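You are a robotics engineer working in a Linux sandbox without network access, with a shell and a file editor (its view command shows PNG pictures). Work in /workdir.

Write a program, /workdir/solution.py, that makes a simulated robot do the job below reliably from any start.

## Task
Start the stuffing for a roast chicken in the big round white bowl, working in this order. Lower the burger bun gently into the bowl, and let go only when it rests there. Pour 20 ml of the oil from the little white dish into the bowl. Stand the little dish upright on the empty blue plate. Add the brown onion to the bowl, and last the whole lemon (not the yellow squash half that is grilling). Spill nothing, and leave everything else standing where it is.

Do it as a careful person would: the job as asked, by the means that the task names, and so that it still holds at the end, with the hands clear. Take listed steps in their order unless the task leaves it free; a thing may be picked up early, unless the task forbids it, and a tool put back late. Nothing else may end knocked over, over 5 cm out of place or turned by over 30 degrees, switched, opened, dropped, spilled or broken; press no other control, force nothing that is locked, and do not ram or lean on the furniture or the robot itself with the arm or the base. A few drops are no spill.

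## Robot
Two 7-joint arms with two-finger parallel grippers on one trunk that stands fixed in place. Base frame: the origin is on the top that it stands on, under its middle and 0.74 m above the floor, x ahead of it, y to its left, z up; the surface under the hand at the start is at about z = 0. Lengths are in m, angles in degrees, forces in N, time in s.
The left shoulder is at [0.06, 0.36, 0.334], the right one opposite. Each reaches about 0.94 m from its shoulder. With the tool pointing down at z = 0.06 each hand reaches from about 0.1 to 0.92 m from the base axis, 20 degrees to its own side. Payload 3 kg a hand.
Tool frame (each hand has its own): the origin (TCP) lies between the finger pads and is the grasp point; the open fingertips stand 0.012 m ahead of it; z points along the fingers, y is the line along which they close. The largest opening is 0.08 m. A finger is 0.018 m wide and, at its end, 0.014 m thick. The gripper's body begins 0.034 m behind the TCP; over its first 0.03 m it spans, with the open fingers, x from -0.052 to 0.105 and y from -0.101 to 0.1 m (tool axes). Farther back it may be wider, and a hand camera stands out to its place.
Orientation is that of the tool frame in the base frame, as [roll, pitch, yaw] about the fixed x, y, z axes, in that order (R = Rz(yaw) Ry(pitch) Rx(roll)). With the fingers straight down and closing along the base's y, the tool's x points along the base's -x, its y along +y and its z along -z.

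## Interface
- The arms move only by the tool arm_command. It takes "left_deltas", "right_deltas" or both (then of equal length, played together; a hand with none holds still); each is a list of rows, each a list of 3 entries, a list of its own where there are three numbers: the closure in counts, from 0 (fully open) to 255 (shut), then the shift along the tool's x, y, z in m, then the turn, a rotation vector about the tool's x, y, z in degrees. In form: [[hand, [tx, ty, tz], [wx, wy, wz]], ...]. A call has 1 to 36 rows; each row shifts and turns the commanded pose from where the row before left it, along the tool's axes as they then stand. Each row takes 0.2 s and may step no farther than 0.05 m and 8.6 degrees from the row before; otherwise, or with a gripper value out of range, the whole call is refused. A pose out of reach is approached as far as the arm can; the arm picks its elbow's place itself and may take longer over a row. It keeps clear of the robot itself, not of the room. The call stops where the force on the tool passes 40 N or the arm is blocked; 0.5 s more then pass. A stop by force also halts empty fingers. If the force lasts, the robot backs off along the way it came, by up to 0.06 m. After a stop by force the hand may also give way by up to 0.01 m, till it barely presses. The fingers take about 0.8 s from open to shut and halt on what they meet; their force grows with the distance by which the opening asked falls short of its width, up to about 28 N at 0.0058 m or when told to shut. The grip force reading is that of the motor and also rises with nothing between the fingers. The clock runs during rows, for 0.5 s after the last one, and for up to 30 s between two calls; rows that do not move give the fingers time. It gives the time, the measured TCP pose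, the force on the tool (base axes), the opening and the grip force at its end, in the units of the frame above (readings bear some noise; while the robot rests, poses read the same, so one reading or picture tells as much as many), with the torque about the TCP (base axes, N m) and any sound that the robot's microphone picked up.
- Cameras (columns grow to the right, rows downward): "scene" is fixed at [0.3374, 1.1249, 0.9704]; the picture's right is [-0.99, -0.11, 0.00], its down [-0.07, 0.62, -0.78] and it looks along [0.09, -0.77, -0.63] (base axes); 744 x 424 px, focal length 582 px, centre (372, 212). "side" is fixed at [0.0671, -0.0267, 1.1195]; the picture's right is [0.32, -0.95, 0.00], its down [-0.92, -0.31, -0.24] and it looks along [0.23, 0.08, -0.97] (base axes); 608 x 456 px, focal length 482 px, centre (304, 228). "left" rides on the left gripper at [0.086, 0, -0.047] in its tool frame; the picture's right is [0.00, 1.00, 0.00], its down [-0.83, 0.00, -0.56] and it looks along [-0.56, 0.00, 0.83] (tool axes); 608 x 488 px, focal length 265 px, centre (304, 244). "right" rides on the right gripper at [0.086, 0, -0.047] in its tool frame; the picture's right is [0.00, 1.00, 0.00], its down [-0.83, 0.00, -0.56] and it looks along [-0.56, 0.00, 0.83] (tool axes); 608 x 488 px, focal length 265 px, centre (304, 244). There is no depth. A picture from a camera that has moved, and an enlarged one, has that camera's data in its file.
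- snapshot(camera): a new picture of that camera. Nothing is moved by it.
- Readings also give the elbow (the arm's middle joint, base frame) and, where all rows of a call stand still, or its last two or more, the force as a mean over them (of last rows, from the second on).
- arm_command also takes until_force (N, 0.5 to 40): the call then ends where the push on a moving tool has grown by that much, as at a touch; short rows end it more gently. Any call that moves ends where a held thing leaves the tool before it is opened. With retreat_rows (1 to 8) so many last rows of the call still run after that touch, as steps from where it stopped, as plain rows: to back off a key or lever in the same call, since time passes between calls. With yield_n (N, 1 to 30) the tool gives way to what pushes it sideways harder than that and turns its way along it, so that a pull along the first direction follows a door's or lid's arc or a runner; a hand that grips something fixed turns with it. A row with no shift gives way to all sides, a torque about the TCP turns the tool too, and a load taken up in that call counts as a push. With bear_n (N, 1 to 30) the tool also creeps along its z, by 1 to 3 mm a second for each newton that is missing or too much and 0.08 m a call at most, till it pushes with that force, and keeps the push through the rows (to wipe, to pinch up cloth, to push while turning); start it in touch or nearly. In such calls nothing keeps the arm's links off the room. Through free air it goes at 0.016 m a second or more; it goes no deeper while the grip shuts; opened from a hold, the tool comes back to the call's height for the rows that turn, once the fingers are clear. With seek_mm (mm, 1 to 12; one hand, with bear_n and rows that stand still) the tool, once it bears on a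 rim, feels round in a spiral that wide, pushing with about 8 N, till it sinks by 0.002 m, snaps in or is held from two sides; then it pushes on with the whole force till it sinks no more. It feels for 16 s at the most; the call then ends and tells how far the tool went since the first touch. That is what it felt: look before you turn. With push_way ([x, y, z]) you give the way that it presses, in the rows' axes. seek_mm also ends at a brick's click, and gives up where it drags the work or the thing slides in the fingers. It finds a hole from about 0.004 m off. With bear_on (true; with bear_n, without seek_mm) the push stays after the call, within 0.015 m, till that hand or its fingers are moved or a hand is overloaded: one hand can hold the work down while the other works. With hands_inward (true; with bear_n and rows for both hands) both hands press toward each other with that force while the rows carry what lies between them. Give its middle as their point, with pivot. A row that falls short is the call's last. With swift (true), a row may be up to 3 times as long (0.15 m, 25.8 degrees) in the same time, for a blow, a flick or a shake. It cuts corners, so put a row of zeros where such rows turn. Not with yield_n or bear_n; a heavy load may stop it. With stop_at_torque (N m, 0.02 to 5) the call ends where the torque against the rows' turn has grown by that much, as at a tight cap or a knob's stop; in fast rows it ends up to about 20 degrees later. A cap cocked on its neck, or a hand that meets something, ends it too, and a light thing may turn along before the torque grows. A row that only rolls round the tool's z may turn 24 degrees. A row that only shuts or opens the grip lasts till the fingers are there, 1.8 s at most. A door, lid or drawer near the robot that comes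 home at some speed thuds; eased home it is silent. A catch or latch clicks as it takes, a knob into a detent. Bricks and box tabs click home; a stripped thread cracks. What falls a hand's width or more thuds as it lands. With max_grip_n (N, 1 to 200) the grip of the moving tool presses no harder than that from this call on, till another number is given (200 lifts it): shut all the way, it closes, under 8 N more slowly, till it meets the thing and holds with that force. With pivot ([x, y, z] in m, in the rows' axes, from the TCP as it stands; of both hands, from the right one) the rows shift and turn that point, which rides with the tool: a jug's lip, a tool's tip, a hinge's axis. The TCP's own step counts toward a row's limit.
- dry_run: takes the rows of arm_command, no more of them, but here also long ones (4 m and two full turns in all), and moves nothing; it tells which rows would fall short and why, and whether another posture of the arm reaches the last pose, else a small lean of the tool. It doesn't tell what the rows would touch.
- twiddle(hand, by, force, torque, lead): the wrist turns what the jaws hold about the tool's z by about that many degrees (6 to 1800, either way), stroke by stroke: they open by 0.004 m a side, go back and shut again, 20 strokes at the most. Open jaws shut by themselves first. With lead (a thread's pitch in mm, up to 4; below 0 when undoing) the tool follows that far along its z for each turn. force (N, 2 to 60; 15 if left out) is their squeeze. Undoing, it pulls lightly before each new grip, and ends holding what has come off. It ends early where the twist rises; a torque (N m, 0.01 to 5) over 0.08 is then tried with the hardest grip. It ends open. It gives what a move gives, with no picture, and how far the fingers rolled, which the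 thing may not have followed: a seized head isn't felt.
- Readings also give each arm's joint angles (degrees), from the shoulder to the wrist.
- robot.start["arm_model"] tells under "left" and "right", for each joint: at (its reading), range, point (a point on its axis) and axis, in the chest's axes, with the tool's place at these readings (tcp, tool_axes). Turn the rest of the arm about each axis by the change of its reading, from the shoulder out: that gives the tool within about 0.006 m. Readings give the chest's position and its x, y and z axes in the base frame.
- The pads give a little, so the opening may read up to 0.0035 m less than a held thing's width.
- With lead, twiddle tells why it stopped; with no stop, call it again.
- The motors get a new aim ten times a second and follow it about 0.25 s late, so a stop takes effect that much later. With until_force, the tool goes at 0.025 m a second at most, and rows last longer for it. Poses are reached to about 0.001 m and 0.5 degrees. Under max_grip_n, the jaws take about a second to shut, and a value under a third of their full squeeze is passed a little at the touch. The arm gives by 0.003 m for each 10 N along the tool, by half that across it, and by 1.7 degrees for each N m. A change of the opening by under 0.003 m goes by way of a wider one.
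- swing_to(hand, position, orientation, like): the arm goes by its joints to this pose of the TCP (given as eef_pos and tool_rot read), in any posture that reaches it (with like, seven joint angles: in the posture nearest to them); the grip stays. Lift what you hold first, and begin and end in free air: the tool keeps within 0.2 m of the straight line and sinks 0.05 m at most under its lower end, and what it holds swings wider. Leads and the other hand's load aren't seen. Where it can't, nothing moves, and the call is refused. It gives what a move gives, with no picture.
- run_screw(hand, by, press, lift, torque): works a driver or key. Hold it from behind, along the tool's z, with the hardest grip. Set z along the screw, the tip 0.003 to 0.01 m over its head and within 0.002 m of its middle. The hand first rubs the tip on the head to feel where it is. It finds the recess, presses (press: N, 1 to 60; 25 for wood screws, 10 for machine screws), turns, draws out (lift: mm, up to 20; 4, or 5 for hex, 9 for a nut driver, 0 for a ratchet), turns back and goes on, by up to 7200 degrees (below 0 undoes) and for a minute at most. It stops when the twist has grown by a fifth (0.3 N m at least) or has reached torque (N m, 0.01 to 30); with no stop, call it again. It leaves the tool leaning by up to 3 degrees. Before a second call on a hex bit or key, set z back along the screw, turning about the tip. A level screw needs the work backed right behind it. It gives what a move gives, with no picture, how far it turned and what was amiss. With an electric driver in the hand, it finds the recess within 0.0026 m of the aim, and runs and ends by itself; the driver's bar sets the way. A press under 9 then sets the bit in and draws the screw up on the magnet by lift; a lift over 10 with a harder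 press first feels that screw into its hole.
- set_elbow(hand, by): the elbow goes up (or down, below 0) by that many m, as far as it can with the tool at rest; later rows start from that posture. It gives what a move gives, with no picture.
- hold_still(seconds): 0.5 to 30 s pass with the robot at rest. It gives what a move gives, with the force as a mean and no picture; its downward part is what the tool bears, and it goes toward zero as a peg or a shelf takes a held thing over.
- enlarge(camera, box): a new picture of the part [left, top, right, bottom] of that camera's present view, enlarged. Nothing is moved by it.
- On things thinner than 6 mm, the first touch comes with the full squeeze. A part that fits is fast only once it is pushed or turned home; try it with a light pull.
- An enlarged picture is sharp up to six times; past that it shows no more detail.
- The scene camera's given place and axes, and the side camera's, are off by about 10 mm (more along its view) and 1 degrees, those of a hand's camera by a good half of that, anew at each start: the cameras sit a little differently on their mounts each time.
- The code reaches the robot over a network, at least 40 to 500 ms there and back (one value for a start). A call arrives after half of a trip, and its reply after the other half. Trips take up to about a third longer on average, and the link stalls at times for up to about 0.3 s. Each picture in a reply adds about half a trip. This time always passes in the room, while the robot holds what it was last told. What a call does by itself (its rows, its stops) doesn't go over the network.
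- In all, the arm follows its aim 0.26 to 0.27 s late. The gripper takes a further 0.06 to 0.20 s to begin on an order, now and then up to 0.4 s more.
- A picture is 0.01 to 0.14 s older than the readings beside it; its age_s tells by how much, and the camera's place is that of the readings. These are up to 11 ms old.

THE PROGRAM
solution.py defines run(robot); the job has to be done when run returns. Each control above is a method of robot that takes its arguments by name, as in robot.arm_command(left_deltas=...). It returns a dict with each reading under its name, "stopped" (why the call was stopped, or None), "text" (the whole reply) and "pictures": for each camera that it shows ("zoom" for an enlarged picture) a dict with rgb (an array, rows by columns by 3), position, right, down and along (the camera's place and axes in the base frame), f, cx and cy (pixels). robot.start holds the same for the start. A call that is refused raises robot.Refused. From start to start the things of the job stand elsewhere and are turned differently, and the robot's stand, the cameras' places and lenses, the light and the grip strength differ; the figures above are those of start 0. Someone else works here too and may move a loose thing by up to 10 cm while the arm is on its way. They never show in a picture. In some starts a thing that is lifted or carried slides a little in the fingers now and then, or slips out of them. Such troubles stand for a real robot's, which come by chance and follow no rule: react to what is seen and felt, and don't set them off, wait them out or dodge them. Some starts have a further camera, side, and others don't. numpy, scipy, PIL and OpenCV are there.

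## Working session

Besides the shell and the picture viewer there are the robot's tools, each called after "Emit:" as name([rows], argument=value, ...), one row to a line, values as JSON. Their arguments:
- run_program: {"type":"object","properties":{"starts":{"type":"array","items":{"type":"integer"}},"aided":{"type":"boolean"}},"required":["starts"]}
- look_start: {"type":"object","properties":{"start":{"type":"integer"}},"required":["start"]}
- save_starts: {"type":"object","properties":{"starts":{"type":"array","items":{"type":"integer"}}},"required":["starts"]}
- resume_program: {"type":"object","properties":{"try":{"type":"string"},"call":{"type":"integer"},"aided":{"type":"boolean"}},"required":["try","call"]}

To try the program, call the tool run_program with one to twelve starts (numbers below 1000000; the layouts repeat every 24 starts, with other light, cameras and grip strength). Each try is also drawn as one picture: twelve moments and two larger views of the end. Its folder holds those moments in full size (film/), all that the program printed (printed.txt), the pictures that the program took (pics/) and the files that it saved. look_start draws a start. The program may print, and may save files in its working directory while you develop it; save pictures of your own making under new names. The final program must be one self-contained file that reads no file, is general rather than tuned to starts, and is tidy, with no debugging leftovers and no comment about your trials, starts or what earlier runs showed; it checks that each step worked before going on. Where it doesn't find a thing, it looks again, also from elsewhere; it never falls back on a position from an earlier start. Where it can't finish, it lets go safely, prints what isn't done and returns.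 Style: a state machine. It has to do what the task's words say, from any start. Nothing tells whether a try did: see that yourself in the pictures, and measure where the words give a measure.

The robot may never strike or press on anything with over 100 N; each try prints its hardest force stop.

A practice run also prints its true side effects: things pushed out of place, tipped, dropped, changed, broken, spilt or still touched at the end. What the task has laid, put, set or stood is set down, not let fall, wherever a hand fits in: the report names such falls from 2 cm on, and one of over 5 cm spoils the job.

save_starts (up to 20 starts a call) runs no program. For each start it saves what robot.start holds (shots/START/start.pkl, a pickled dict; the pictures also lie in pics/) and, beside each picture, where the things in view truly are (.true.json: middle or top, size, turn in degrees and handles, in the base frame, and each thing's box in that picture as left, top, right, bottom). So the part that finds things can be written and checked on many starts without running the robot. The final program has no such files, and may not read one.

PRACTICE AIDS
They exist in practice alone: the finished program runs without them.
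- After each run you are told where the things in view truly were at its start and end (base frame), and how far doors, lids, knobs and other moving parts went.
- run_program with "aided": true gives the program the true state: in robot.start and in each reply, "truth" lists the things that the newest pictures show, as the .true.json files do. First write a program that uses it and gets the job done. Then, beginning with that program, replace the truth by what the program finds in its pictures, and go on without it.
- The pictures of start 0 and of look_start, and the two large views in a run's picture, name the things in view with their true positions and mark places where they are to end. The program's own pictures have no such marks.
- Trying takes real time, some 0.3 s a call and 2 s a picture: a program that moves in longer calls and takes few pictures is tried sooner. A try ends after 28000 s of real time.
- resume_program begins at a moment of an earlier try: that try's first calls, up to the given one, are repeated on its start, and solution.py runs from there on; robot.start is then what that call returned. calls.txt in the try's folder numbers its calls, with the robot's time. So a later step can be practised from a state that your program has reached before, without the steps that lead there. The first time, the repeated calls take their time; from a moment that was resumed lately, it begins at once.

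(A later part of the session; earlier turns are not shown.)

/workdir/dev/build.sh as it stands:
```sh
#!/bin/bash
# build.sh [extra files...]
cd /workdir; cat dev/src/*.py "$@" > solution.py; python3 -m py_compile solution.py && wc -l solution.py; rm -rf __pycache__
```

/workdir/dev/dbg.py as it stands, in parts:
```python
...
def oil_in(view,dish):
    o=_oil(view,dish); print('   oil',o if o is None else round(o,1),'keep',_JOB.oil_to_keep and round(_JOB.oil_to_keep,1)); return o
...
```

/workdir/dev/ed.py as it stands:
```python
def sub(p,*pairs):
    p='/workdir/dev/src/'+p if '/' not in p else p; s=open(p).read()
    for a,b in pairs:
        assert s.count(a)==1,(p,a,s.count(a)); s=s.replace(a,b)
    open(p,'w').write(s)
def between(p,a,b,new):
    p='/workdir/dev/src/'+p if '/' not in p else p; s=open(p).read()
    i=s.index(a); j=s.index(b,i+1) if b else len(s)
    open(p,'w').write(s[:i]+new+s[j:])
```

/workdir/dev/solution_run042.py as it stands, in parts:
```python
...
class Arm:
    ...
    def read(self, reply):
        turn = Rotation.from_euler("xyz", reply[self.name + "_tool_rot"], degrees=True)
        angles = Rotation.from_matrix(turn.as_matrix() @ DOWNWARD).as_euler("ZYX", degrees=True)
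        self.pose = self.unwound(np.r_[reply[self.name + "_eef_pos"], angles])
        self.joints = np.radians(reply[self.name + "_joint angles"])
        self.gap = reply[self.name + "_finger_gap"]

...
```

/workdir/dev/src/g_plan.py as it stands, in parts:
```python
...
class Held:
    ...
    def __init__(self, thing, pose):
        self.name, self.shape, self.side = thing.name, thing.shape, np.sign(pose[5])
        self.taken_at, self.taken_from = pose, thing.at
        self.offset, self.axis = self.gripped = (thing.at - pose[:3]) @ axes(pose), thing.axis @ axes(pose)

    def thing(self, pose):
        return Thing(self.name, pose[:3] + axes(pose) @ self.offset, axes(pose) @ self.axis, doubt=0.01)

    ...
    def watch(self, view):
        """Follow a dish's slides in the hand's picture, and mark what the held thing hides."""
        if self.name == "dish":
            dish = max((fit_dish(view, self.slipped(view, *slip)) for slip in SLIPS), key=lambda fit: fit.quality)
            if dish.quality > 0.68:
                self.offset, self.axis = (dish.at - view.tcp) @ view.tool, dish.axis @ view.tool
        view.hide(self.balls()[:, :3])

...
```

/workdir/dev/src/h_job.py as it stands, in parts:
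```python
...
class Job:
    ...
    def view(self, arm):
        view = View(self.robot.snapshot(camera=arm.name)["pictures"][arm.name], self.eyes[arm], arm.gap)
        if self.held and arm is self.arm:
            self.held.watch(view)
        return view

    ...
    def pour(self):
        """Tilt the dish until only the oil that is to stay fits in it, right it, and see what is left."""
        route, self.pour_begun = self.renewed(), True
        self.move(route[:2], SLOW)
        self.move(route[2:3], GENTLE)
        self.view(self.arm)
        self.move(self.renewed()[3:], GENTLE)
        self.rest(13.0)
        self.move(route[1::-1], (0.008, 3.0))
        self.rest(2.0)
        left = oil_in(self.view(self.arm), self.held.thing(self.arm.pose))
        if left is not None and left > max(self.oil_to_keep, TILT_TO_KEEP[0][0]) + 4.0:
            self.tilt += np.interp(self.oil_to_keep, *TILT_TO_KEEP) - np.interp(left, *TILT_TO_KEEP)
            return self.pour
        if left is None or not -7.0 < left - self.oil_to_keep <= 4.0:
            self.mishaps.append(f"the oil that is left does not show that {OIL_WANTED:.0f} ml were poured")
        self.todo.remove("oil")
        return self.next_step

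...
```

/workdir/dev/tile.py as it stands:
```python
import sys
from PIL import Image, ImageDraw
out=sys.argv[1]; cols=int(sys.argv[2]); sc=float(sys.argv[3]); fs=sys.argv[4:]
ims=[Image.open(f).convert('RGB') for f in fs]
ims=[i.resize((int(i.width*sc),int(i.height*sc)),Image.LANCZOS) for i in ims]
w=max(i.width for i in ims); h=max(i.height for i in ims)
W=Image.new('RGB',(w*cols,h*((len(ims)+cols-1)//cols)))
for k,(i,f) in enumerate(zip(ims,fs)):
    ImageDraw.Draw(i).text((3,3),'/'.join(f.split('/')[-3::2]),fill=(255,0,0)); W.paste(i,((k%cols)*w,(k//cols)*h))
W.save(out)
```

Emit:
run_program(starts=[1200,1225,1250,1275,1300,1325,1350,1375,1400,1425,1450,1475])

```text
start 1200: the program ran to its end; ended at 313 s after 164 calls; force stops 0; side effects: none; picture: runs/046_start1200/film.png
truly, at the start (base frame, m): burger bun middle [0.32, 0.228, 0.138]; white vegetable bowl middle [0.619, -0.172, 0.033], turned 170.0 degrees; white oil dish middle [0.383, -0.218, 0.015], turned -55.0 degrees; blue meat plate middle [0.58, 0.21, 0.013], turned -90.0 degrees; onion middle [0.243, 0.367, 0.039], turned 179.0 degrees; lemon middle [0.235, -0.107, 0.029]; lid middle [0.65, -0.43, 0.282], turned -70.0 degrees; yellow squash half middle [0.487, 0.48, 0.209], turned -90.0 degrees; barbecue sauce bottle flip lid middle [0.38, -0.44, 0.2], turned to -0.0 degrees (shut 0.0, open 150.0); olive oil bottle middle [0.65, -0.43, 0.144], turned -70.0 degrees; drink can middle [0.32, 0.23, 0.058], turned -90.0 degrees; pepper mill middle [0.67, -0.35, 0.09], turned -90.0 degrees; salt shaker middle [0.58, -0.34, 0.044], turned -90.0 degrees; thick chicken breast middle [0.558, 0.585, 0.216]; barbecue sauce bottle middle [0.38, -0.44, 0.098], turned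 -10.0 degrees; dial middle [0.5, -0.43, 0.048], turned to 0.0 degrees (shut 0.0, open 355.0)
truly, at the end (base frame, m): burger bun middle [0.588, -0.168, 0.034]; white vegetable bowl middle [0.619, -0.172, 0.033], turned 171.0 degrees; white oil dish middle [0.581, 0.211, 0.021], turned 65.0 degrees; blue meat plate middle [0.58, 0.21, 0.013], turned -90.0 degrees; onion middle [0.662, -0.153, 0.052], turned -98.0 degrees; lemon middle [0.649, -0.218, 0.045]; thick chicken breast middle [0.558, 0.585, 0.216]; yellow squash half middle [0.487, 0.48, 0.209], turned -90.0 degrees; chicken strip middle [0.549, 0.708, 0.206]; cast iron grate middle [0.565, 0.682, 0.193], turned -85.0 degrees; lid middle [0.65, -0.43, 0.282], turned -70.0 degrees; barbecue sauce bottle flip lid middle [0.38, -0.44, 0.2], turned to -0.0 degrees (shut 0.0, open 150.0); flat chicken breast middle [0.566, 0.791, 0.21]; gas grill middle [0.565, 0.682, 0.103], turned -85.0 degrees; courgette piece middle [0.483, 0.861, 0.21], turned -96.0 degrees
truly, parts that move: barbecue sauce bottle flip lid turns from 0 (shut) to 150 (open) degrees: -0 at the start, -0 to -0 on the way, -0 at the end; dial turns from 0 (shut) to 355 (open) degrees: 0 at the start, 0 to 0 on the way, 0 at the end
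All steps are done.
Amiss: the oil that is left does not show that 20 ml were poured

start 1225: the program ran to its end; ended at 373 s after 164 calls; force stops 0; side effects: none; picture: runs/046_start1225/film.png
truly, at the start (base frame, m): burger bun middle [0.37, 0.178, 0.138]; white vegetable bowl middle [0.572, -0.127, 0.033], turned -1.0 degrees; white oil dish middle [0.254, -0.199, 0.015], turned -41.0 degrees; blue meat plate middle [0.63, 0.16, 0.013], turned -90.0 degrees; onion middle [0.329, 0.43, 0.039], turned -18.0 degrees; lemon middle [0.255, 0.077, 0.029]; yellow squash half middle [0.537, 0.43, 0.209], turned -90.0 degrees; thick chicken breast middle [0.608, 0.535, 0.216]; lid middle [0.7, -0.48, 0.282], turned -70.0 degrees; cast iron grate middle [0.615, 0.632, 0.193], turned -85.0 degrees; chicken strip middle [0.598, 0.658, 0.206]; barbecue sauce bottle flip lid middle [0.43, -0.49, 0.2], turned to -0.0 degrees (shut 0.0, open 150.0); pepper mill middle [0.72, -0.4, 0.09], turned -90.0 degrees; salt shaker middle [0.63, -0.39, 0.044], turned -90.0 degrees; drink can middle [0.37, 0.18, 0.058], turned -90.0 degrees; olive oil bottle middle [0.7, -0.48, 0.144], turned -70.0 degrees
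truly, at the end (base frame, m): burger bun middle [0.544, -0.142, 0.034]; white vegetable bowl middle [0.572, -0.127, 0.033], turned -1.0 degrees; white oil dish middle [0.634, 0.16, 0.021], turned 30.0 degrees; blue meat plate middle [0.63, 0.16, 0.013], turned -90.0 degrees; onion middle [0.603, -0.083, 0.054], turned -44.0 degrees; lemon middle [0.611, -0.156, 0.058]; thick chicken breast middle [0.608, 0.535, 0.216]; yellow squash half middle [0.537, 0.43, 0.209], turned -90.0 degrees; barbecue sauce bottle flip lid middle [0.43, -0.49, 0.2], turned to -0.0 degrees (shut 0.0, open 150.0); chicken strip middle [0.598, 0.658, 0.206]; cast iron grate middle [0.615, 0.632, 0.193], turned -85.0 degrees; lid middle [0.7, -0.48, 0.282], turned -70.0 degrees; flat chicken breast middle [0.616, 0.741, 0.21]; courgette piece middle [0.533, 0.811, 0.21], turned -96.0 degrees; gas grill middle [0.615, 0.632, 0.103], turned -85.0 degrees; courgette piece middle [0.589, 0.819, 0.212], turned -82.0 degrees
truly, parts that move: barbecue sauce bottle flip lid turns from 0 (shut) to 150 (open) degrees: -0 at the start, -0 to -0 on the way, -0 at the end; dial turns from 0 (shut) to 355 (open) degrees: 0 at the start, 0 to 0 on the way, 0 at the end
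All steps are done.
Amiss: the oil that is left does not show that 20 ml were poured

start 1250: the program ran to its end; ended at 460 s after 201 calls; force stops 0; side effects: none; picture: runs/046_start1250/film.png
truly, at the start (base frame, m): burger bun middle [0.32, 0.128, 0.138]; white vegetable bowl middle [0.626, -0.164, 0.033], turned 178.0 degrees; white oil dish middle [0.222, -0.315, 0.015], turned -29.0 degrees; blue meat plate middle [0.58, 0.11, 0.013], turned -90.0 degrees; onion middle [0.268, 0.339, 0.039], turned -70.0 degrees; lemon middle [0.401, -0.211, 0.029]; yellow squash half middle [0.487, 0.38, 0.209], turned -90.0 degrees; barbecue sauce bottle flip lid middle [0.38, -0.54, 0.2], turned to -0.0 degrees (shut 0.0, open 150.0); thick chicken breast middle [0.558, 0.485, 0.216]; lid middle [0.65, -0.53, 0.282], turned -70.0 degrees; salt shaker middle [0.58, -0.44, 0.044], turned -90.0 degrees; pepper mill middle [0.67, -0.45, 0.09], turned -90.0 degrees; barbecue sauce bottle middle [0.38, -0.54, 0.098], turned -10.0 degrees; drink can middle [0.32, 0.13, 0.058], turned -90.0 degrees; dial middle [0.5, -0.53, 0.048], turned to 0.0 degrees (shut 0.0, open 355.0); olive oil bottle middle [0.65, -0.53, 0.144], turned -70.0 degrees
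truly, at the end (base frame, m): burger bun middle [0.646, -0.187, 0.034]; white vegetable bowl middle [0.626, -0.164, 0.033], turned 178.0 degrees; white oil dish middle [0.579, 0.106, 0.021], turned 126.0 degrees; blue meat plate middle [0.58, 0.11, 0.013], turned -90.0 degrees; onion middle [0.616, -0.109, 0.056], turned -69.0 degrees; lemon middle [0.569, -0.163, 0.051]; thick chicken breast middle [0.558, 0.485, 0.216]; chicken strip middle [0.549, 0.608, 0.206]; lid middle [0.65, -0.53, 0.282], turned -70.0 degrees; barbecue sauce bottle flip lid middle [0.38, -0.54, 0.2], turned to -0.0 degrees (shut 0.0, open 150.0); cast iron grate middle [0.565, 0.582, 0.193], turned -85.0 degrees; yellow squash half middle [0.487, 0.38, 0.209], turned -90.0 degrees; flat chicken breast middle [0.566, 0.691, 0.21]; courgette piece middle [0.483, 0.761, 0.21], turned -96.0 degrees; courgette piece middle [0.539, 0.769, 0.212], turned -82.0 degrees; gas grill middle [0.565, 0.582, 0.103], turned -85.0 degrees
truly, parts that move: barbecue sauce bottle flip lid turns from 0 (shut) to 150 (open) degrees: -0 at the start, -0 to -0 on the way, -0 at the end; dial turns from 0 (shut) to 355 (open) degrees: 0 at the start, 0 to 0 on the way, 0 at the end
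pick: something was touched on the way to the onion
All steps are done.
Amiss: the oil that is left does not show that 20 ml were poured

start 1275: the program ran to its end; ended at 442 s after 201 calls; force stops 0; side effects: none; picture: runs/046_start1275/film.png
truly, at the start (base frame, m): burger bun middle [0.32, 0.178, 0.138]; white vegetable bowl middle [0.532, -0.129, 0.033], turned 9.0 degrees; white oil dish middle [0.274, -0.183, 0.015], turned 156.0 degrees; blue meat plate middle [0.58, 0.16, 0.013], turned -90.0 degrees; onion middle [0.257, 0.411, 0.039], turned -143.0 degrees; lemon middle [0.197, -0.06, 0.029]; yellow squash half middle [0.487, 0.43, 0.209], turned -90.0 degrees; thick chicken breast middle [0.558, 0.535, 0.216]; drink can middle [0.32, 0.18, 0.058], turned -90.0 degrees; pepper mill middle [0.67, -0.4, 0.09], turned -90.0 degrees; salt shaker middle [0.58, -0.39, 0.044], turned -90.0 degrees; cast iron grate middle [0.565, 0.632, 0.193], turned -85.0 degrees; olive oil bottle middle [0.65, -0.48, 0.144], turned -70.0 degrees; short tongs middle [0.818, 0.254, 0.019], turned 175.0 degrees; chicken strip middle [0.548, 0.658, 0.206]; foil drip pan middle [0.57, 0.57, 0.046], turned -85.0 degrees
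truly, at the end (base frame, m): burger bun middle [0.509, -0.15, 0.034]; white vegetable bowl middle [0.532, -0.129, 0.033], turned 9.0 degrees; white oil dish middle [0.583, 0.16, 0.021], turned 106.0 degrees; blue meat plate middle [0.58, 0.16, 0.013], turned -90.0 degrees; onion middle [0.575, -0.1, 0.052], turned 132.0 degrees; lemon middle [0.51, -0.071, 0.052]; thick chicken breast middle [0.558, 0.535, 0.216]; yellow squash half middle [0.487, 0.43, 0.209], turned -90.0 degrees; chicken strip middle [0.548, 0.658, 0.206]; cast iron grate middle [0.565, 0.632, 0.193], turned -85.0 degrees; lid middle [0.65, -0.48, 0.282], turned -70.0 degrees; barbecue sauce bottle flip lid middle [0.38, -0.49, 0.2], turned to -0.0 degrees (shut 0.0, open 150.0); flat chicken breast middle [0.566, 0.741, 0.21]; gas grill middle [0.565, 0.632, 0.103], turned -85.0 degrees; courgette piece middle [0.483, 0.811, 0.21], turned -96.0 degrees; courgette piece middle [0.539, 0.819, 0.212], turned -82.0 degrees
truly, parts that move: barbecue sauce bottle flip lid turns from 0 (shut) to 150 (open) degrees: -0 at the start, -0 to -0 on the way, -0 at the end; dial turns from 0 (shut) to 355 (open) degrees: 0 at the start, 0 to 0 on the way, 0 at the end
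All steps are done.
Amiss: the oil that is left does not show that 20 ml were poured

start 1300: the program ran to its end; ended at 308 s after 163 calls; force stops 0; side effects: none; picture: runs/046_start1300/film.png
truly, at the start (base frame, m): burger bun middle [0.37, 0.128, 0.138]; white vegetable bowl middle [0.651, -0.263, 0.033], turned 103.0 degrees; white oil dish middle [0.459, -0.219, 0.015], turned 176.0 degrees; blue meat plate middle [0.63, 0.11, 0.013], turned -90.0 degrees; onion middle [0.27, 0.253, 0.039], turned 36.0 degrees; lemon middle [0.426, -0.073, 0.029]; yellow squash half middle [0.537, 0.38, 0.209], turned -90.0 degrees; thick chicken breast middle [0.608, 0.485, 0.216]; barbecue sauce bottle flip lid middle [0.43, -0.54, 0.2], turned to -0.0 degrees (shut 0.0, open 150.0); lid middle [0.7, -0.53, 0.282], turned -70.0 degrees; barbecue sauce bottle middle [0.43, -0.54, 0.098], turned -10.0 degrees; salt shaker middle [0.63, -0.44, 0.044], turned -90.0 degrees; olive oil bottle middle [0.7, -0.53, 0.144], turned -70.0 degrees; cast iron grate middle [0.615, 0.582, 0.193], turned -85.0 degrees; pepper mill middle [0.72, -0.45, 0.09], turned -90.0 degrees; dial middle [0.55, -0.53, 0.048], turned to 0.0 degrees (shut 0.0, open 355.0)
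truly, at the end (base frame, m): burger bun middle [0.623, -0.278, 0.035]; white vegetable bowl middle [0.651, -0.263, 0.033], turned 103.0 degrees; white oil dish middle [0.632, 0.108, 0.021], turned 153.0 degrees; blue meat plate middle [0.63, 0.11, 0.013], turned -90.0 degrees; onion middle [0.682, -0.219, 0.056], turned 28.0 degrees; lemon middle [0.702, -0.285, 0.044]; thick chicken breast middle [0.608, 0.485, 0.216]; barbecue sauce bottle flip lid middle [0.43, -0.54, 0.2], turned to -0.0 degrees (shut 0.0, open 150.0); chicken strip middle [0.598, 0.608, 0.206]; yellow squash half middle [0.537, 0.38, 0.209], turned -90.0 degrees; cast iron grate middle [0.615, 0.582, 0.193], turned -85.0 degrees; lid middle [0.7, -0.53, 0.282], turned -70.0 degrees; flat chicken breast middle [0.616, 0.691, 0.21]; courgette piece middle [0.533, 0.761, 0.21], turned -96.0 degrees; courgette piece middle [0.589, 0.769, 0.212], turned -82.0 degrees; gas grill middle [0.615, 0.582, 0.103], turned -85.0 degrees
truly, parts that move: barbecue sauce bottle flip lid turns from 0 (shut) to 150 (open) degrees: -0 at the start, -0 to -0 on the way, -0 at the end; dial turns from 0 (shut) to 355 (open) degrees: 0 at the start, 0 to 0 on the way, 0 at the end
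All steps are done.
Amiss: the oil that is left does not show that 20 ml were poured

start 1325: the program ran to its end; ended at 361 s after 166 calls; force stops 0; side effects: none; picture: runs/046_start1325/film.png
truly, at the start (base frame, m): burger bun middle [0.37, 0.128, 0.138]; white vegetable bowl middle [0.645, -0.255, 0.033], turned 93.0 degrees; white oil dish middle [0.327, -0.384, 0.015], turned -37.0 degrees; blue meat plate middle [0.63, 0.11, 0.013], turned -90.0 degrees; onion middle [0.282, 0.34, 0.039], turned 11.0 degrees; lemon middle [0.356, -0.136, 0.029]; lid middle [0.7, -0.53, 0.282], turned -70.0 degrees; barbecue sauce bottle flip lid middle [0.43, -0.54, 0.2], turned to -0.0 degrees (shut 0.0, open 150.0); yellow squash half middle [0.537, 0.38, 0.209], turned -90.0 degrees; salt shaker middle [0.63, -0.44, 0.044], turned -90.0 degrees; pepper mill middle [0.72, -0.45, 0.09], turned -90.0 degrees; olive oil bottle middle [0.7, -0.53, 0.144], turned -70.0 degrees; barbecue sauce bottle middle [0.43, -0.54, 0.098], turned -10.0 degrees; dial middle [0.55, -0.53, 0.048], turned to 0.0 degrees (shut 0.0, open 355.0); kitchen timer middle [0.55, -0.53, 0.017], turned -90.0 degrees; thick chicken breast middle [0.608, 0.485, 0.216]
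truly, at the end (base frame, m): burger bun middle [0.626, -0.28, 0.035]; white vegetable bowl middle [0.647, -0.252, 0.033], turned 94.0 degrees; white oil dish middle [0.631, 0.11, 0.021], turned -143.0 degrees; blue meat plate middle [0.63, 0.11, 0.013], turned -90.0 degrees; onion middle [0.685, -0.236, 0.048], turned 69.0 degrees; lemon middle [0.629, -0.205, 0.051]; thick chicken breast middle [0.608, 0.485, 0.216]; barbecue sauce bottle flip lid middle [0.43, -0.54, 0.2], turned to -0.0 degrees (shut 0.0, open 150.0); chicken strip middle [0.599, 0.608, 0.206]; yellow squash half middle [0.537, 0.38, 0.209], turned -90.0 degrees; cast iron grate middle [0.615, 0.582, 0.193], turned -85.0 degrees; lid middle [0.7, -0.53, 0.282], turned -70.0 degrees; flat chicken breast middle [0.616, 0.691, 0.21]; courgette piece middle [0.533, 0.761, 0.21], turned -96.0 degrees; courgette piece middle [0.589, 0.769, 0.212], turned -82.0 degrees; gas grill middle [0.615, 0.582, 0.103], turned -85.0 degrees
truly, parts that move: barbecue sauce bottle flip lid turns from 0 (shut) to 150 (open) degrees: -0 at the start, -0 to -0 on the way, -0 at the end; dial turns from 0 (shut) to 355 (open) degrees: 0 at the start, 0 to 0 on the way, 0 at the end
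All steps are done.
Amiss: the oil that is left does not show that 20 ml were poured

start 1350: the program ran to its end; ended at 348 s after 165 calls; force stops 0; side effects: none; picture: runs/046_start1350/film.png
truly, at the start (base frame, m): burger bun middle [0.32, 0.078, 0.138]; white vegetable bowl middle [0.615, -0.233, 0.033], turned -101.0 degrees; white oil dish middle [0.413, -0.255, 0.015], turned 41.0 degrees; blue meat plate middle [0.58, 0.06, 0.013], turned -90.0 degrees; onion middle [0.209, 0.236, 0.039], turned 87.0 degrees; lemon middle [0.275, -0.124, 0.029]; yellow squash half middle [0.487, 0.33, 0.209], turned -90.0 degrees; thick chicken breast middle [0.558, 0.435, 0.216]; lid middle [0.65, -0.58, 0.282], turned -70.0 degrees; barbecue sauce bottle flip lid middle [0.38, -0.59, 0.2], turned to -0.0 degrees (shut 0.0, open 150.0); cast iron grate middle [0.565, 0.532, 0.193], turned -85.0 degrees; salt shaker middle [0.58, -0.49, 0.044], turned -90.0 degrees; pepper mill middle [0.67, -0.5, 0.09], turned -90.0 degrees; olive oil bottle middle [0.65, -0.58, 0.144], turned -70.0 degrees; short tongs middle [0.818, 0.154, 0.019], turned 175.0 degrees; chicken strip middle [0.549, 0.558, 0.206]
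truly, at the end (base frame, m): burger bun middle [0.593, -0.254, 0.034]; white vegetable bowl middle [0.615, -0.233, 0.033], turned -101.0 degrees; white oil dish middle [0.584, 0.059, 0.021], turned -23.0 degrees; blue meat plate middle [0.58, 0.06, 0.013], turned -90.0 degrees; onion middle [0.641, -0.186, 0.055], turned 10.0 degrees; lemon middle [0.568, -0.192, 0.069]; chicken strip middle [0.549, 0.558, 0.206]; lid middle [0.65, -0.58, 0.282], turned -70.0 degrees; thick chicken breast middle [0.558, 0.435, 0.216]; barbecue sauce bottle flip lid middle [0.38, -0.59, 0.2], turned to -0.0 degrees (shut 0.0, open 150.0); cast iron grate middle [0.565, 0.532, 0.193], turned -85.0 degrees; flat chicken breast middle [0.566, 0.641, 0.21]; courgette piece middle [0.483, 0.711, 0.21], turned -96.0 degrees; yellow squash half middle [0.487, 0.33, 0.209], turned -90.0 degrees; courgette piece middle [0.539, 0.719, 0.212], turned -82.0 degrees; courgette piece middle [0.608, 0.739, 0.21], turned -88.0 degrees
truly, parts that move: barbecue sauce bottle flip lid turns from 0 (shut) to 150 (open) degrees: -0 at the start, -0 to -0 on the way, -0 at the end; dial turns from 0 (shut) to 355 (open) degrees: 0 at the start, 0 to 0 on the way, 0 at the end
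All steps are done.
Amiss: the oil that is left does not show that 20 ml were poured

start 1375: the program ran to its end; ended at 316 s after 164 calls; force stops 0; side effects: none; picture: runs/046_start1375/film.png
truly, at the start (base frame, m): burger bun middle [0.32, 0.178, 0.138]; white vegetable bowl middle [0.634, -0.153, 0.033], turned 171.0 degrees; white oil dish middle [0.435, -0.361, 0.015], turned -7.0 degrees; blue meat plate middle [0.58, 0.16, 0.013], turned -90.0 degrees; onion middle [0.23, 0.369, 0.039], turned 123.0 degrees; lemon middle [0.417, -0.069, 0.029]; lid middle [0.65, -0.48, 0.282], turned -70.0 degrees; yellow squash half middle [0.487, 0.43, 0.209], turned -90.0 degrees; olive oil bottle middle [0.65, -0.48, 0.144], turned -70.0 degrees; pepper mill middle [0.67, -0.4, 0.09], turned -90.0 degrees; salt shaker middle [0.58, -0.39, 0.044], turned -90.0 degrees; drink can middle [0.32, 0.18, 0.058], turned -90.0 degrees; barbecue sauce bottle flip lid middle [0.38, -0.49, 0.2], turned to -0.0 degrees (shut 0.0, open 150.0); thick chicken breast middle [0.558, 0.535, 0.216]; dial middle [0.5, -0.48, 0.048], turned to 0.0 degrees (shut 0.0, open 355.0); kitchen timer middle [0.5, -0.48, 0.017], turned -90.0 degrees
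truly, at the end (base frame, m): burger bun middle [0.607, -0.159, 0.034]; white vegetable bowl middle [0.637, -0.153, 0.033], turned 170.0 degrees; white oil dish middle [0.581, 0.161, 0.021], turned 95.0 degrees; blue meat plate middle [0.58, 0.16, 0.013], turned -90.0 degrees; onion middle [0.672, -0.12, 0.051], turned -128.0 degrees; lemon middle [0.674, -0.183, 0.057]; thick chicken breast middle [0.558, 0.535, 0.216]; yellow squash half middle [0.487, 0.43, 0.209], turned -90.0 degrees; chicken strip middle [0.548, 0.658, 0.206]; cast iron grate middle [0.565, 0.632, 0.193], turned -85.0 degrees; lid middle [0.65, -0.48, 0.282], turned -70.0 degrees; barbecue sauce bottle flip lid middle [0.38, -0.49, 0.2], turned to -0.0 degrees (shut 0.0, open 150.0); flat chicken breast middle [0.566, 0.741, 0.21]; gas grill middle [0.565, 0.632, 0.103], turned -85.0 degrees; courgette piece middle [0.483, 0.811, 0.21], turned -96.0 degrees; courgette piece middle [0.539, 0.819, 0.212], turned -82.0 degrees
truly, parts that move: barbecue sauce bottle flip lid turns from 0 (shut) to 150 (open) degrees: -0 at the start, -0 to -0 on the way, -0 at the end; dial turns from 0 (shut) to 355 (open) degrees: 0 at the start, 0 to 0 on the way, 0 at the end
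All steps are done.
Amiss: the oil that is left does not show that 20 ml were poured

start 1400: the program ran to its end; ended at 336 s after 165 calls; force stops 0; side effects: none; picture: runs/046_start1400/film.png
truly, at the start (base frame, m): burger bun middle [0.32, 0.128, 0.138]; white vegetable bowl middle [0.622, -0.178, 0.033], turned -20.0 degrees; white oil dish middle [0.28, -0.414, 0.015], turned 81.0 degrees; blue meat plate middle [0.58, 0.11, 0.013], turned -90.0 degrees; onion middle [0.261, 0.407, 0.039], turned 17.0 degrees; lemon middle [0.337, -0.171, 0.029]; lid middle [0.65, -0.53, 0.282], turned -70.0 degrees; yellow squash half middle [0.487, 0.38, 0.209], turned -90.0 degrees; pepper mill middle [0.67, -0.45, 0.09], turned -90.0 degrees; olive oil bottle middle [0.65, -0.53, 0.144], turned -70.0 degrees; drink can middle [0.32, 0.13, 0.058], turned -90.0 degrees; salt shaker middle [0.58, -0.44, 0.044], turned -90.0 degrees; thick chicken breast middle [0.558, 0.485, 0.216]; barbecue sauce bottle flip lid middle [0.38, -0.54, 0.2], turned to -0.0 degrees (shut 0.0, open 150.0); dial middle [0.5, -0.53, 0.048], turned to 0.0 degrees (shut 0.0, open 355.0); short tongs middle [0.818, 0.204, 0.019], turned 175.0 degrees
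truly, at the end (base frame, m): burger bun middle [0.609, -0.207, 0.034]; white vegetable bowl middle [0.623, -0.178, 0.033], turned -19.0 degrees; white oil dish middle [0.581, 0.111, 0.021], turned -143.0 degrees; blue meat plate middle [0.58, 0.11, 0.013], turned -90.0 degrees; onion middle [0.622, -0.125, 0.054], turned 9.0 degrees; lemon middle [0.679, -0.168, 0.046]; thick chicken breast middle [0.558, 0.485, 0.216]; chicken strip middle [0.549, 0.608, 0.206]; lid middle [0.65, -0.53, 0.282], turned -70.0 degrees; cast iron grate middle [0.565, 0.582, 0.193], turned -85.0 degrees; barbecue sauce bottle flip lid middle [0.38, -0.54, 0.2], turned to -0.0 degrees (shut 0.0, open 150.0); yellow squash half middle [0.487, 0.38, 0.209], turned -90.0 degrees; flat chicken breast middle [0.566, 0.691, 0.21]; courgette piece middle [0.483, 0.761, 0.21], turned -96.0 degrees; courgette piece middle [0.539, 0.769, 0.212], turned -82.0 degrees; gas grill middle [0.565, 0.582, 0.103], turned -85.0 degrees
truly, parts that move: barbecue sauce bottle flip lid turns from 0 (shut) to 150 (open) degrees: -0 at the start, -0 to -0 on the way, -0 at the end; dial turns from 0 (shut) to 355 (open) degrees: 0 at the start, 0 to 0 on the way, 0 at the end
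All steps are done.
Amiss: the oil that is left does not show that 20 ml were poured

start 1425: the program ran to its end; ended at 342 s after 164 calls; force stops 0; side effects: none; picture: runs/046_start1425/film.png
truly, at the start (base frame, m): burger bun middle [0.37, 0.228, 0.138]; white vegetable bowl middle [0.667, -0.127, 0.033], turned 77.0 degrees; white oil dish middle [0.453, -0.092, 0.015], turned 133.0 degrees; blue meat plate middle [0.63, 0.21, 0.013], turned -90.0 degrees; onion middle [0.316, 0.357, 0.039], turned -98.0 degrees; lemon middle [0.258, 0.105, 0.029]; yellow squash half middle [0.537, 0.48, 0.209], turned -90.0 degrees; thick chicken breast middle [0.608, 0.585, 0.216]; lid middle [0.7, -0.43, 0.282], turned -70.0 degrees; drink can middle [0.37, 0.23, 0.058], turned -90.0 degrees; salt shaker middle [0.63, -0.34, 0.044], turned -90.0 degrees; pepper mill middle [0.72, -0.35, 0.09], turned -90.0 degrees; barbecue sauce bottle flip lid middle [0.43, -0.44, 0.2], turned to -0.0 degrees (shut 0.0, open 150.0); olive oil bottle middle [0.7, -0.43, 0.144], turned -70.0 degrees; cast iron grate middle [0.615, 0.682, 0.193], turned -85.0 degrees; dial middle [0.55, -0.43, 0.048], turned to 0.0 degrees (shut 0.0, open 355.0)
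truly, at the end (base frame, m): burger bun middle [0.639, -0.139, 0.035]; white vegetable bowl middle [0.669, -0.127, 0.033], turned 76.0 degrees; white oil dish middle [0.629, 0.21, 0.021], turned -147.0 degrees; blue meat plate middle [0.63, 0.21, 0.013], turned -90.0 degrees; onion middle [0.697, -0.087, 0.051], turned -116.0 degrees; lemon middle [0.719, -0.148, 0.044]; yellow squash half middle [0.537, 0.48, 0.209], turned -90.0 degrees; thick chicken breast middle [0.608, 0.585, 0.216]; barbecue sauce bottle flip lid middle [0.43, -0.44, 0.2], turned to -0.0 degrees (shut 0.0, open 150.0); chicken strip middle [0.598, 0.708, 0.206]; cast iron grate middle [0.615, 0.682, 0.193], turned -85.0 degrees; lid middle [0.7, -0.43, 0.282], turned -70.0 degrees; flat chicken breast middle [0.616, 0.791, 0.21]; gas grill middle [0.615, 0.682, 0.103], turned -85.0 degrees; courgette piece middle [0.533, 0.861, 0.21], turned -96.0 degrees
truly, parts that move: barbecue sauce bottle flip lid turns from 0 (shut) to 150 (open) degrees: -0 at the start, -0 to -0 on the way, -0 at the end; dial turns from 0 (shut) to 355 (open) degrees: 0 at the start, 0 to 0 on the way, 0 at the end
All steps are done.
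Amiss: the oil that is left does not show that 20 ml were poured

start 1450: the program ran to its end; ended at 342 s after 161 calls; force stops 0; side effects: none; picture: runs/046_start1450/film.png
truly, at the start (base frame, m): burger bun middle [0.37, 0.228, 0.138]; white vegetable bowl middle [0.549, -0.077, 0.033], turned -13.0 degrees; white oil dish middle [0.247, -0.287, 0.015], turned 79.0 degrees; blue meat plate middle [0.63, 0.21, 0.013], turned -90.0 degrees; onion middle [0.31, 0.332, 0.039], turned -94.0 degrees; lemon middle [0.272, -0.099, 0.029]; yellow squash half middle [0.537, 0.48, 0.209], turned -90.0 degrees; lid middle [0.7, -0.43, 0.282], turned -70.0 degrees; drink can middle [0.37, 0.23, 0.058], turned -90.0 degrees; pepper mill middle [0.72, -0.35, 0.09], turned -90.0 degrees; thick chicken breast middle [0.608, 0.585, 0.216]; olive oil bottle middle [0.7, -0.43, 0.144], turned -70.0 degrees; salt shaker middle [0.63, -0.34, 0.044], turned -90.0 degrees; dial middle [0.55, -0.43, 0.048], turned to 0.0 degrees (shut 0.0, open 355.0); kitchen timer middle [0.55, -0.43, 0.017], turned -90.0 degrees; barbecue sauce bottle middle [0.43, -0.44, 0.098], turned -10.0 degrees
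truly, at the end (base frame, m): burger bun middle [0.53, -0.102, 0.034]; white vegetable bowl middle [0.549, -0.077, 0.033], turned -13.0 degrees; white oil dish middle [0.628, 0.207, 0.021], turned -160.0 degrees; blue meat plate middle [0.63, 0.21, 0.013], turned -90.0 degrees; onion middle [0.558, -0.027, 0.054], turned 78.0 degrees; lemon middle [0.606, -0.085, 0.048]; yellow squash half middle [0.537, 0.48, 0.209], turned -90.0 degrees; thick chicken breast middle [0.608, 0.585, 0.216]; barbecue sauce bottle flip lid middle [0.43, -0.44, 0.2], turned to -0.0 degrees (shut 0.0, open 150.0); chicken strip middle [0.598, 0.708, 0.206]; cast iron grate middle [0.615, 0.682, 0.193], turned -85.0 degrees; lid middle [0.7, -0.43, 0.282], turned -70.0 degrees; flat chicken breast middle [0.616, 0.791, 0.21]; gas grill middle [0.615, 0.682, 0.103], turned -85.0 degrees; courgette piece middle [0.533, 0.861, 0.21], turned -96.0 degrees
truly, parts that move: dial turns from 0 (shut) to 355 (open) degrees: 0 at the start, 0 to 0 on the way, 0 at the end; barbecue sauce bottle flip lid turns from 0 (shut) to 150 (open) degrees: -0 at the start, -0 to -0 on the way, -0 at the end
All steps are done.
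Amiss: the oil that is left does not show that 20 ml were poured

start 1475: the program ran to its end; ended at 334 s after 163 calls; force stops 0; side effects: none; picture: runs/046_start1475/film.png
truly, at the start (base frame, m): burger bun middle [0.37, 0.128, 0.138]; white vegetable bowl middle [0.64, -0.264, 0.033], turned -7.0 degrees; white oil dish middle [0.44, -0.239, 0.015], turned -112.0 degrees; blue meat plate middle [0.63, 0.11, 0.013], turned -90.0 degrees; onion middle [0.237, 0.318, 0.039], turned 47.0 degrees; lemon middle [0.301, -0.168, 0.029]; lid middle [0.7, -0.53, 0.282], turned -70.0 degrees; barbecue sauce bottle flip lid middle [0.43, -0.54, 0.2], turned to -0.0 degrees (shut 0.0, open 150.0); salt shaker middle [0.63, -0.44, 0.044], turned -90.0 degrees; olive oil bottle middle [0.7, -0.53, 0.144], turned -70.0 degrees; pepper mill middle [0.72, -0.45, 0.09], turned -90.0 degrees; barbecue sauce bottle middle [0.43, -0.54, 0.098], turned -10.0 degrees; dial middle [0.55, -0.53, 0.048], turned to 0.0 degrees (shut 0.0, open 355.0); kitchen timer middle [0.55, -0.53, 0.017], turned -90.0 degrees; thick chicken breast middle [0.608, 0.485, 0.216]; short tongs middle [0.868, 0.204, 0.019], turned 175.0 degrees
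truly, at the end (base frame, m): burger bun middle [0.618, -0.285, 0.034]; white vegetable bowl middle [0.641, -0.262, 0.033], turned -5.0 degrees; white oil dish middle [0.63, 0.109, 0.021], turned -158.0 degrees; blue meat plate middle [0.63, 0.11, 0.013], turned -90.0 degrees; onion middle [0.682, -0.249, 0.049], turned 82.0 degrees; lemon middle [0.631, -0.212, 0.054]; thick chicken breast middle [0.608, 0.485, 0.216]; barbecue sauce bottle flip lid middle [0.43, -0.54, 0.2], turned to -0.0 degrees (shut 0.0, open 150.0); chicken strip middle [0.598, 0.608, 0.206]; yellow squash half middle [0.537, 0.38, 0.209], turned -90.0 degrees; cast iron grate middle [0.615, 0.582, 0.193], turned -85.0 degrees; lid middle [0.7, -0.53, 0.282], turned -70.0 degrees; flat chicken breast middle [0.616, 0.691, 0.21]; courgette piece middle [0.533, 0.761, 0.21], turned -96.0 degrees; courgette piece middle [0.589, 0.769, 0.212], turned -82.0 degrees; gas grill middle [0.615, 0.582, 0.103], turned -85.0 degrees
truly, parts that move: barbecue sauce bottle flip lid turns from 0 (shut) to 150 (open) degrees: -0 at the start, -0 to -0 on the way, -0 at the end; dial turns from 0 (shut) to 355 (open) degrees: 0 at the start, 0 to 0 on the way, 0 at the end
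All steps are done.
Amiss: the oil that is left does not show that 20 ml were poured
```

```bash
cd /workdir && cp solution.py dev/solution_run046.py; grep -h -A1 'watch' runs/035_start1*/log.txt | grep ' oil' | head; for s in 1250 1275 1350; do echo $s $(ls runs/046_start$s/pics/*.png | sed -n '17,$p' | xargs -n1 basename | sed 's/.png//;s/_left/L/;s/_right/R/' | tr '\n' ' '); done; nproc
```

```text
   oil None keep 15.0
   oil None keep 14.7
   oil None keep 14.5
   oil None keep 14.7
1250 029R 034R 038R 051R 055R 069R 076L 081L 084L 092L 098L 102L 105L 112L 117L 120L 128L 134R 140R 143R 155L 156R 158L 159R 161L 162R 164L 165R 168L 169R 171L 172R 177R 181R 185R 195R 198R 206R 210R 214R 218R 227R 230R 237R
1275 029L 034L 038L 049L 050R 054L 069L 074L 079L 082L 090L 095L 098L 102L 108L 113L 116L 124L 129L 134L 137L 174L 179L 182L 193L 196L 204L 208L 213L 216L 225L 228L 236L
1350 028R 033R 037R 053R 057R 072R 077R 082R 085R 093R 098R 101R 105R 111R 116R 119R 127R 132R 137R 140R 151R 154R 162R 168L 172L 176L 185L 188L 189R 196L
2
```

Emit:
save_starts(starts=[1200,1225,1250,1275,1300,1325,1350,1375,1400,1425,1450,1475])

```text
shots/1200: start.pkl, pics/000_scene.true.json, pics/000_right.true.json, pics/000_left.true.json, pics/000_side.true.json
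shots/1225: start.pkl, pics/000_scene.true.json, pics/000_right.true.json, pics/000_left.true.json, pics/000_side.true.json
shots/1250: start.pkl, pics/000_scene.true.json, pics/000_right.true.json, pics/000_left.true.json, pics/000_side.true.json
shots/1275: start.pkl, pics/000_scene.true.json, pics/000_right.true.json, pics/000_left.true.json, pics/000_side.true.json
shots/1300: start.pkl, pics/000_scene.true.json, pics/000_right.true.json, pics/000_left.true.json, pics/000_side.true.json
shots/1325: start.pkl, pics/000_scene.true.json, pics/000_right.true.json, pics/000_left.true.json, pics/000_side.true.json
shots/1350: start.pkl, pics/000_scene.true.json, pics/000_right.true.json, pics/000_left.true.json, pics/000_side.true.json
shots/1375: start.pkl, pics/000_scene.true.json, pics/000_right.true.json, pics/000_left.true.json, pics/000_side.true.json
shots/1400: start.pkl, pics/000_scene.true.json, pics/000_right.true.json, pics/000_left.true.json, pics/000_side.true.json
shots/1425: start.pkl, pics/000_scene.true.json, pics/000_right.true.json, pics/000_left.true.json, pics/000_side.true.json
shots/1450: start.pkl, pics/000_scene.true.json, pics/000_right.true.json, pics/000_left.true.json, pics/000_side.true.json
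shots/1475: start.pkl, pics/000_scene.true.json, pics/000_right.true.json, pics/000_left.true.json, pics/000_side.true.json
```

```bash
cd /workdir && A=runs/046_start1250/pics; B=runs/046_start1275/pics; C=runs/046_start1350/pics; python3 dev/tile.py /tmp/t.png 3 0.65 $A/140_right.png $A/143_right.png $A/185_right.png $B/137_left.png $B/174_left.png $B/182_left.png $C/188_left.png $C/196_left.png runs/046_start1350/film/$(ls runs/046_start1350/film | tail -1); ls runs/046_start1350/film; sed -n 108,150p runs/046_start1275/calls.txt | tr '\n' ';'
```

```text
00_0s.png
01_21s.png
02_50s.png
03_74s.png
04_93s.png
05_114s.png
06_137s.png
07_165s.png
08_207s.png
09_258s.png
10_307s.png
11_348s.png
108 252.2 s arm_command;109 253.7 s hold_still;110 254.1 s snapshot;111 257.8 s arm_command;112 259.5 s arm_command;113 261.9 s hold_still;114 265.9 s arm_command;115 268.1 s dry_run;116 269.1 s dry_run;117 270.2 s dry_run;118 271.3 s dry_run;119 272.2 s dry_run;120 273.2 s dry_run;121 274.2 s dry_run;122 275.2 s dry_run;123 276.3 s dry_run;124 277.4 s dry_run;125 278.9 s dry_run;126 279.7 s dry_run;127 280.6 s dry_run;128 281.4 s dry_run;129 282.0 s dry_run;130 282.9 s dry_run;131 283.7 s dry_run;132 284.6 s dry_run;133 285.6 s dry_run;134 286.5 s dry_run;135 287.6 s arm_command;136 291.3 s arm_command;137 294.2 s arm_command;138 295.6 s arm_command;139 297.7 s arm_command;140 299.5 s arm_command;141 305.3 s arm_command;142 308.7 s swing_to;143 310.1 s hold_still;144 310.5 s snapshot;145 313.0 s dry_run;146 318.5 s arm_command;147 319.9 s hold_still;148 320.3 s snapshot;149 322.8 s arm_command;150 324.3 s hold_still;
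```

View /tmp/t.png

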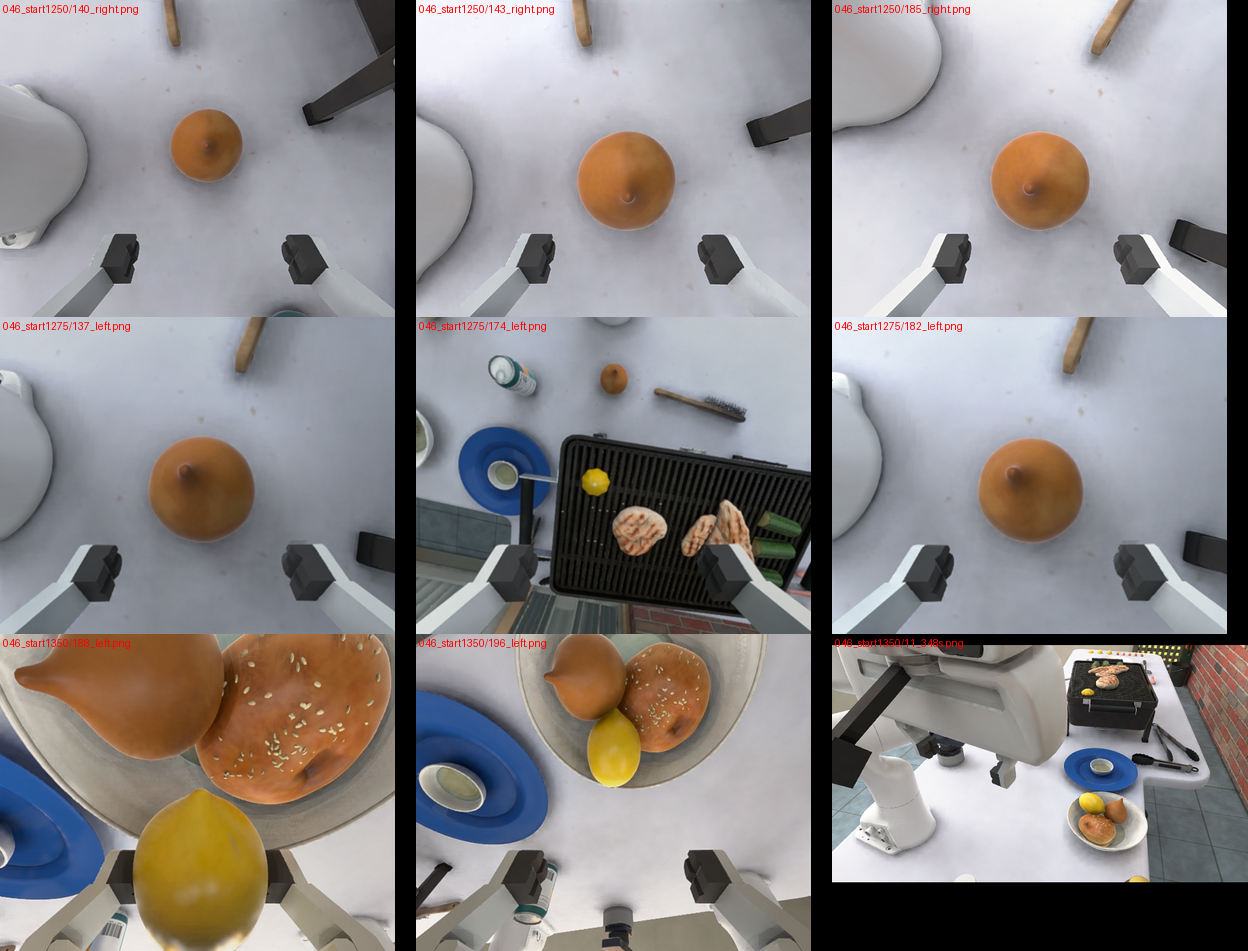

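```bash
cd /workdir && python3 - <<'EOF'
exec(open('/workdir/dev/ed.py').read())
sub('g_plan.py',
('''        """Follow a dish's slides in the hand's picture, and mark what the held thing hides."""
''','''        """Follow a dish's slides and its oil in the hand's picture, then mark what the held thing hides."""
'''),
('''            if dish.quality > 0.68:
                self.offset, self.axis = (dish.at - view.tcp) @ view.tool, dish.axis @ view.tool
''','''            self.oil = None
            if dish.quality > 0.68:
                self.offset, self.axis = (dish.at - view.tcp) @ view.tool, dish.axis @ view.tool
                self.oil = oil_in(view, dish)
'''),
('''        self.taken_at, self.taken_from = pose, thing.at
''','''        self.taken_at, self.taken_from, self.oil = pose, thing.at, None
'''))
sub('h_job.py',
('''        left = oil_in(self.view(self.arm), self.held.thing(self.arm.pose))
''','''        self.view(self.arm)
        left = self.held.oil
'''))
EOF
dev/build.sh dev/dbg.py
```

```text
1513 solution.py
```

Emit:
run_program(starts=[1250,1275], aided=true)

```text
start 1250: the program ran to its end; ended at 387 s after 172 calls; force stops 0; side effects: none; picture: runs/048_start1250/film.png
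truly, at the start (base frame, m): burger bun middle [0.32, 0.128, 0.138]; white vegetable bowl middle [0.626, -0.164, 0.033], turned 178.0 degrees; white oil dish middle [0.222, -0.315, 0.015], turned -29.0 degrees; blue meat plate middle [0.58, 0.11, 0.013], turned -90.0 degrees; onion middle [0.268, 0.339, 0.039], turned -70.0 degrees; lemon middle [0.401, -0.211, 0.029]; yellow squash half middle [0.487, 0.38, 0.209], turned -90.0 degrees; barbecue sauce bottle flip lid middle [0.38, -0.54, 0.2], turned to -0.0 degrees (shut 0.0, open 150.0); thick chicken breast middle [0.558, 0.485, 0.216]; lid middle [0.65, -0.53, 0.282], turned -70.0 degrees; salt shaker middle [0.58, -0.44, 0.044], turned -90.0 degrees; pepper mill middle [0.67, -0.45, 0.09], turned -90.0 degrees; barbecue sauce bottle middle [0.38, -0.54, 0.098], turned -10.0 degrees; drink can middle [0.32, 0.13, 0.058], turned -90.0 degrees; dial middle [0.5, -0.53, 0.048], turned to 0.0 degrees (shut 0.0, open 355.0); olive oil bottle middle [0.65, -0.53, 0.144], turned -70.0 degrees
truly, at the end (base frame, m): burger bun middle [0.644, -0.185, 0.034]; white vegetable bowl middle [0.624, -0.162, 0.033], turned 179.0 degrees; white oil dish middle [0.581, 0.109, 0.021], turned 127.0 degrees; blue meat plate middle [0.58, 0.11, 0.013], turned -90.0 degrees; onion middle [0.616, -0.118, 0.049], turned 118.0 degrees; lemon middle [0.568, -0.159, 0.045]; thick chicken breast middle [0.558, 0.485, 0.216]; chicken strip middle [0.549, 0.608, 0.206]; lid middle [0.65, -0.53, 0.282], turned -70.0 degrees; barbecue sauce bottle flip lid middle [0.38, -0.54, 0.2], turned to -0.0 degrees (shut 0.0, open 150.0); cast iron grate middle [0.565, 0.582, 0.193], turned -85.0 degrees; yellow squash half middle [0.487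, 0.38, 0.209], turned -90.0 degrees; flat chicken breast middle [0.566, 0.691, 0.21]; courgette piece middle [0.483, 0.761, 0.21], turned -96.0 degrees; courgette piece middle [0.539, 0.769, 0.212], turned -82.0 degrees; gas grill middle [0.565, 0.582, 0.103], turned -85.0 degrees
truly, parts that move: barbecue sauce bottle flip lid turns from 0 (shut) to 150 (open) degrees: -0 at the start, -0 to -0 on the way, -0 at the end; dial turns from 0 (shut) to 355 (open) degrees: 0 at the start, 0 to 0 on the way, 0 at the end
All steps are done. setbacks 0

start 1275: the program ran to its end; ended at 513 s after 247 calls; force stops 1, the hardest at 44 N; side effects: none; picture: runs/048_start1275/film.png
truly, at the start (base frame, m): burger bun middle [0.32, 0.178, 0.138]; white vegetable bowl middle [0.532, -0.129, 0.033], turned 9.0 degrees; white oil dish middle [0.274, -0.183, 0.015], turned 156.0 degrees; blue meat plate middle [0.58, 0.16, 0.013], turned -90.0 degrees; onion middle [0.257, 0.411, 0.039], turned -143.0 degrees; lemon middle [0.197, -0.06, 0.029]; yellow squash half middle [0.487, 0.43, 0.209], turned -90.0 degrees; thick chicken breast middle [0.558, 0.535, 0.216]; drink can middle [0.32, 0.18, 0.058], turned -90.0 degrees; pepper mill middle [0.67, -0.4, 0.09], turned -90.0 degrees; salt shaker middle [0.58, -0.39, 0.044], turned -90.0 degrees; cast iron grate middle [0.565, 0.632, 0.193], turned -85.0 degrees; olive oil bottle middle [0.65, -0.48, 0.144], turned -70.0 degrees; short tongs middle [0.818, 0.254, 0.019], turned 175.0 degrees; chicken strip middle [0.548, 0.658, 0.206]; foil drip pan middle [0.57, 0.57, 0.046], turned -85.0 degrees
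truly, at the end (base frame, m): burger bun middle [0.508, -0.152, 0.035]; white vegetable bowl middle [0.532, -0.129, 0.033], turned 9.0 degrees; white oil dish middle [0.581, 0.158, 0.021], turned 104.0 degrees; blue meat plate middle [0.58, 0.16, 0.013], turned -90.0 degrees; onion middle [0.579, -0.109, 0.053], turned 137.0 degrees; lemon middle [0.51, -0.075, 0.056]; thick chicken breast middle [0.558, 0.535, 0.216]; yellow squash half middle [0.487, 0.43, 0.209], turned -90.0 degrees; chicken strip middle [0.548, 0.658, 0.206]; cast iron grate middle [0.565, 0.632, 0.193], turned -85.0 degrees; lid middle [0.65, -0.48, 0.282], turned -70.0 degrees; barbecue sauce bottle flip lid middle [0.38, -0.49, 0.2], turned to -0.0 degrees (shut 0.0, open 150.0); flat chicken breast middle [0.566, 0.741, 0.21]; gas grill middle [0.565, 0.632, 0.103], turned -85.0 degrees; courgette piece middle [0.483, 0.811, 0.21], turned -96.0 degrees; courgette piece middle [0.539, 0.819, 0.212], turned -82.0 degrees
truly, parts that move: barbecue sauce bottle flip lid turns from 0 (shut) to 150 (open) degrees: -0 at the start, -0 to -0 on the way, -0 at the end; dial turns from 0 (shut) to 355 (open) degrees: 0 at the start, 0 to 0 on the way, 0 at the end
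All steps are done. setbacks 1
```

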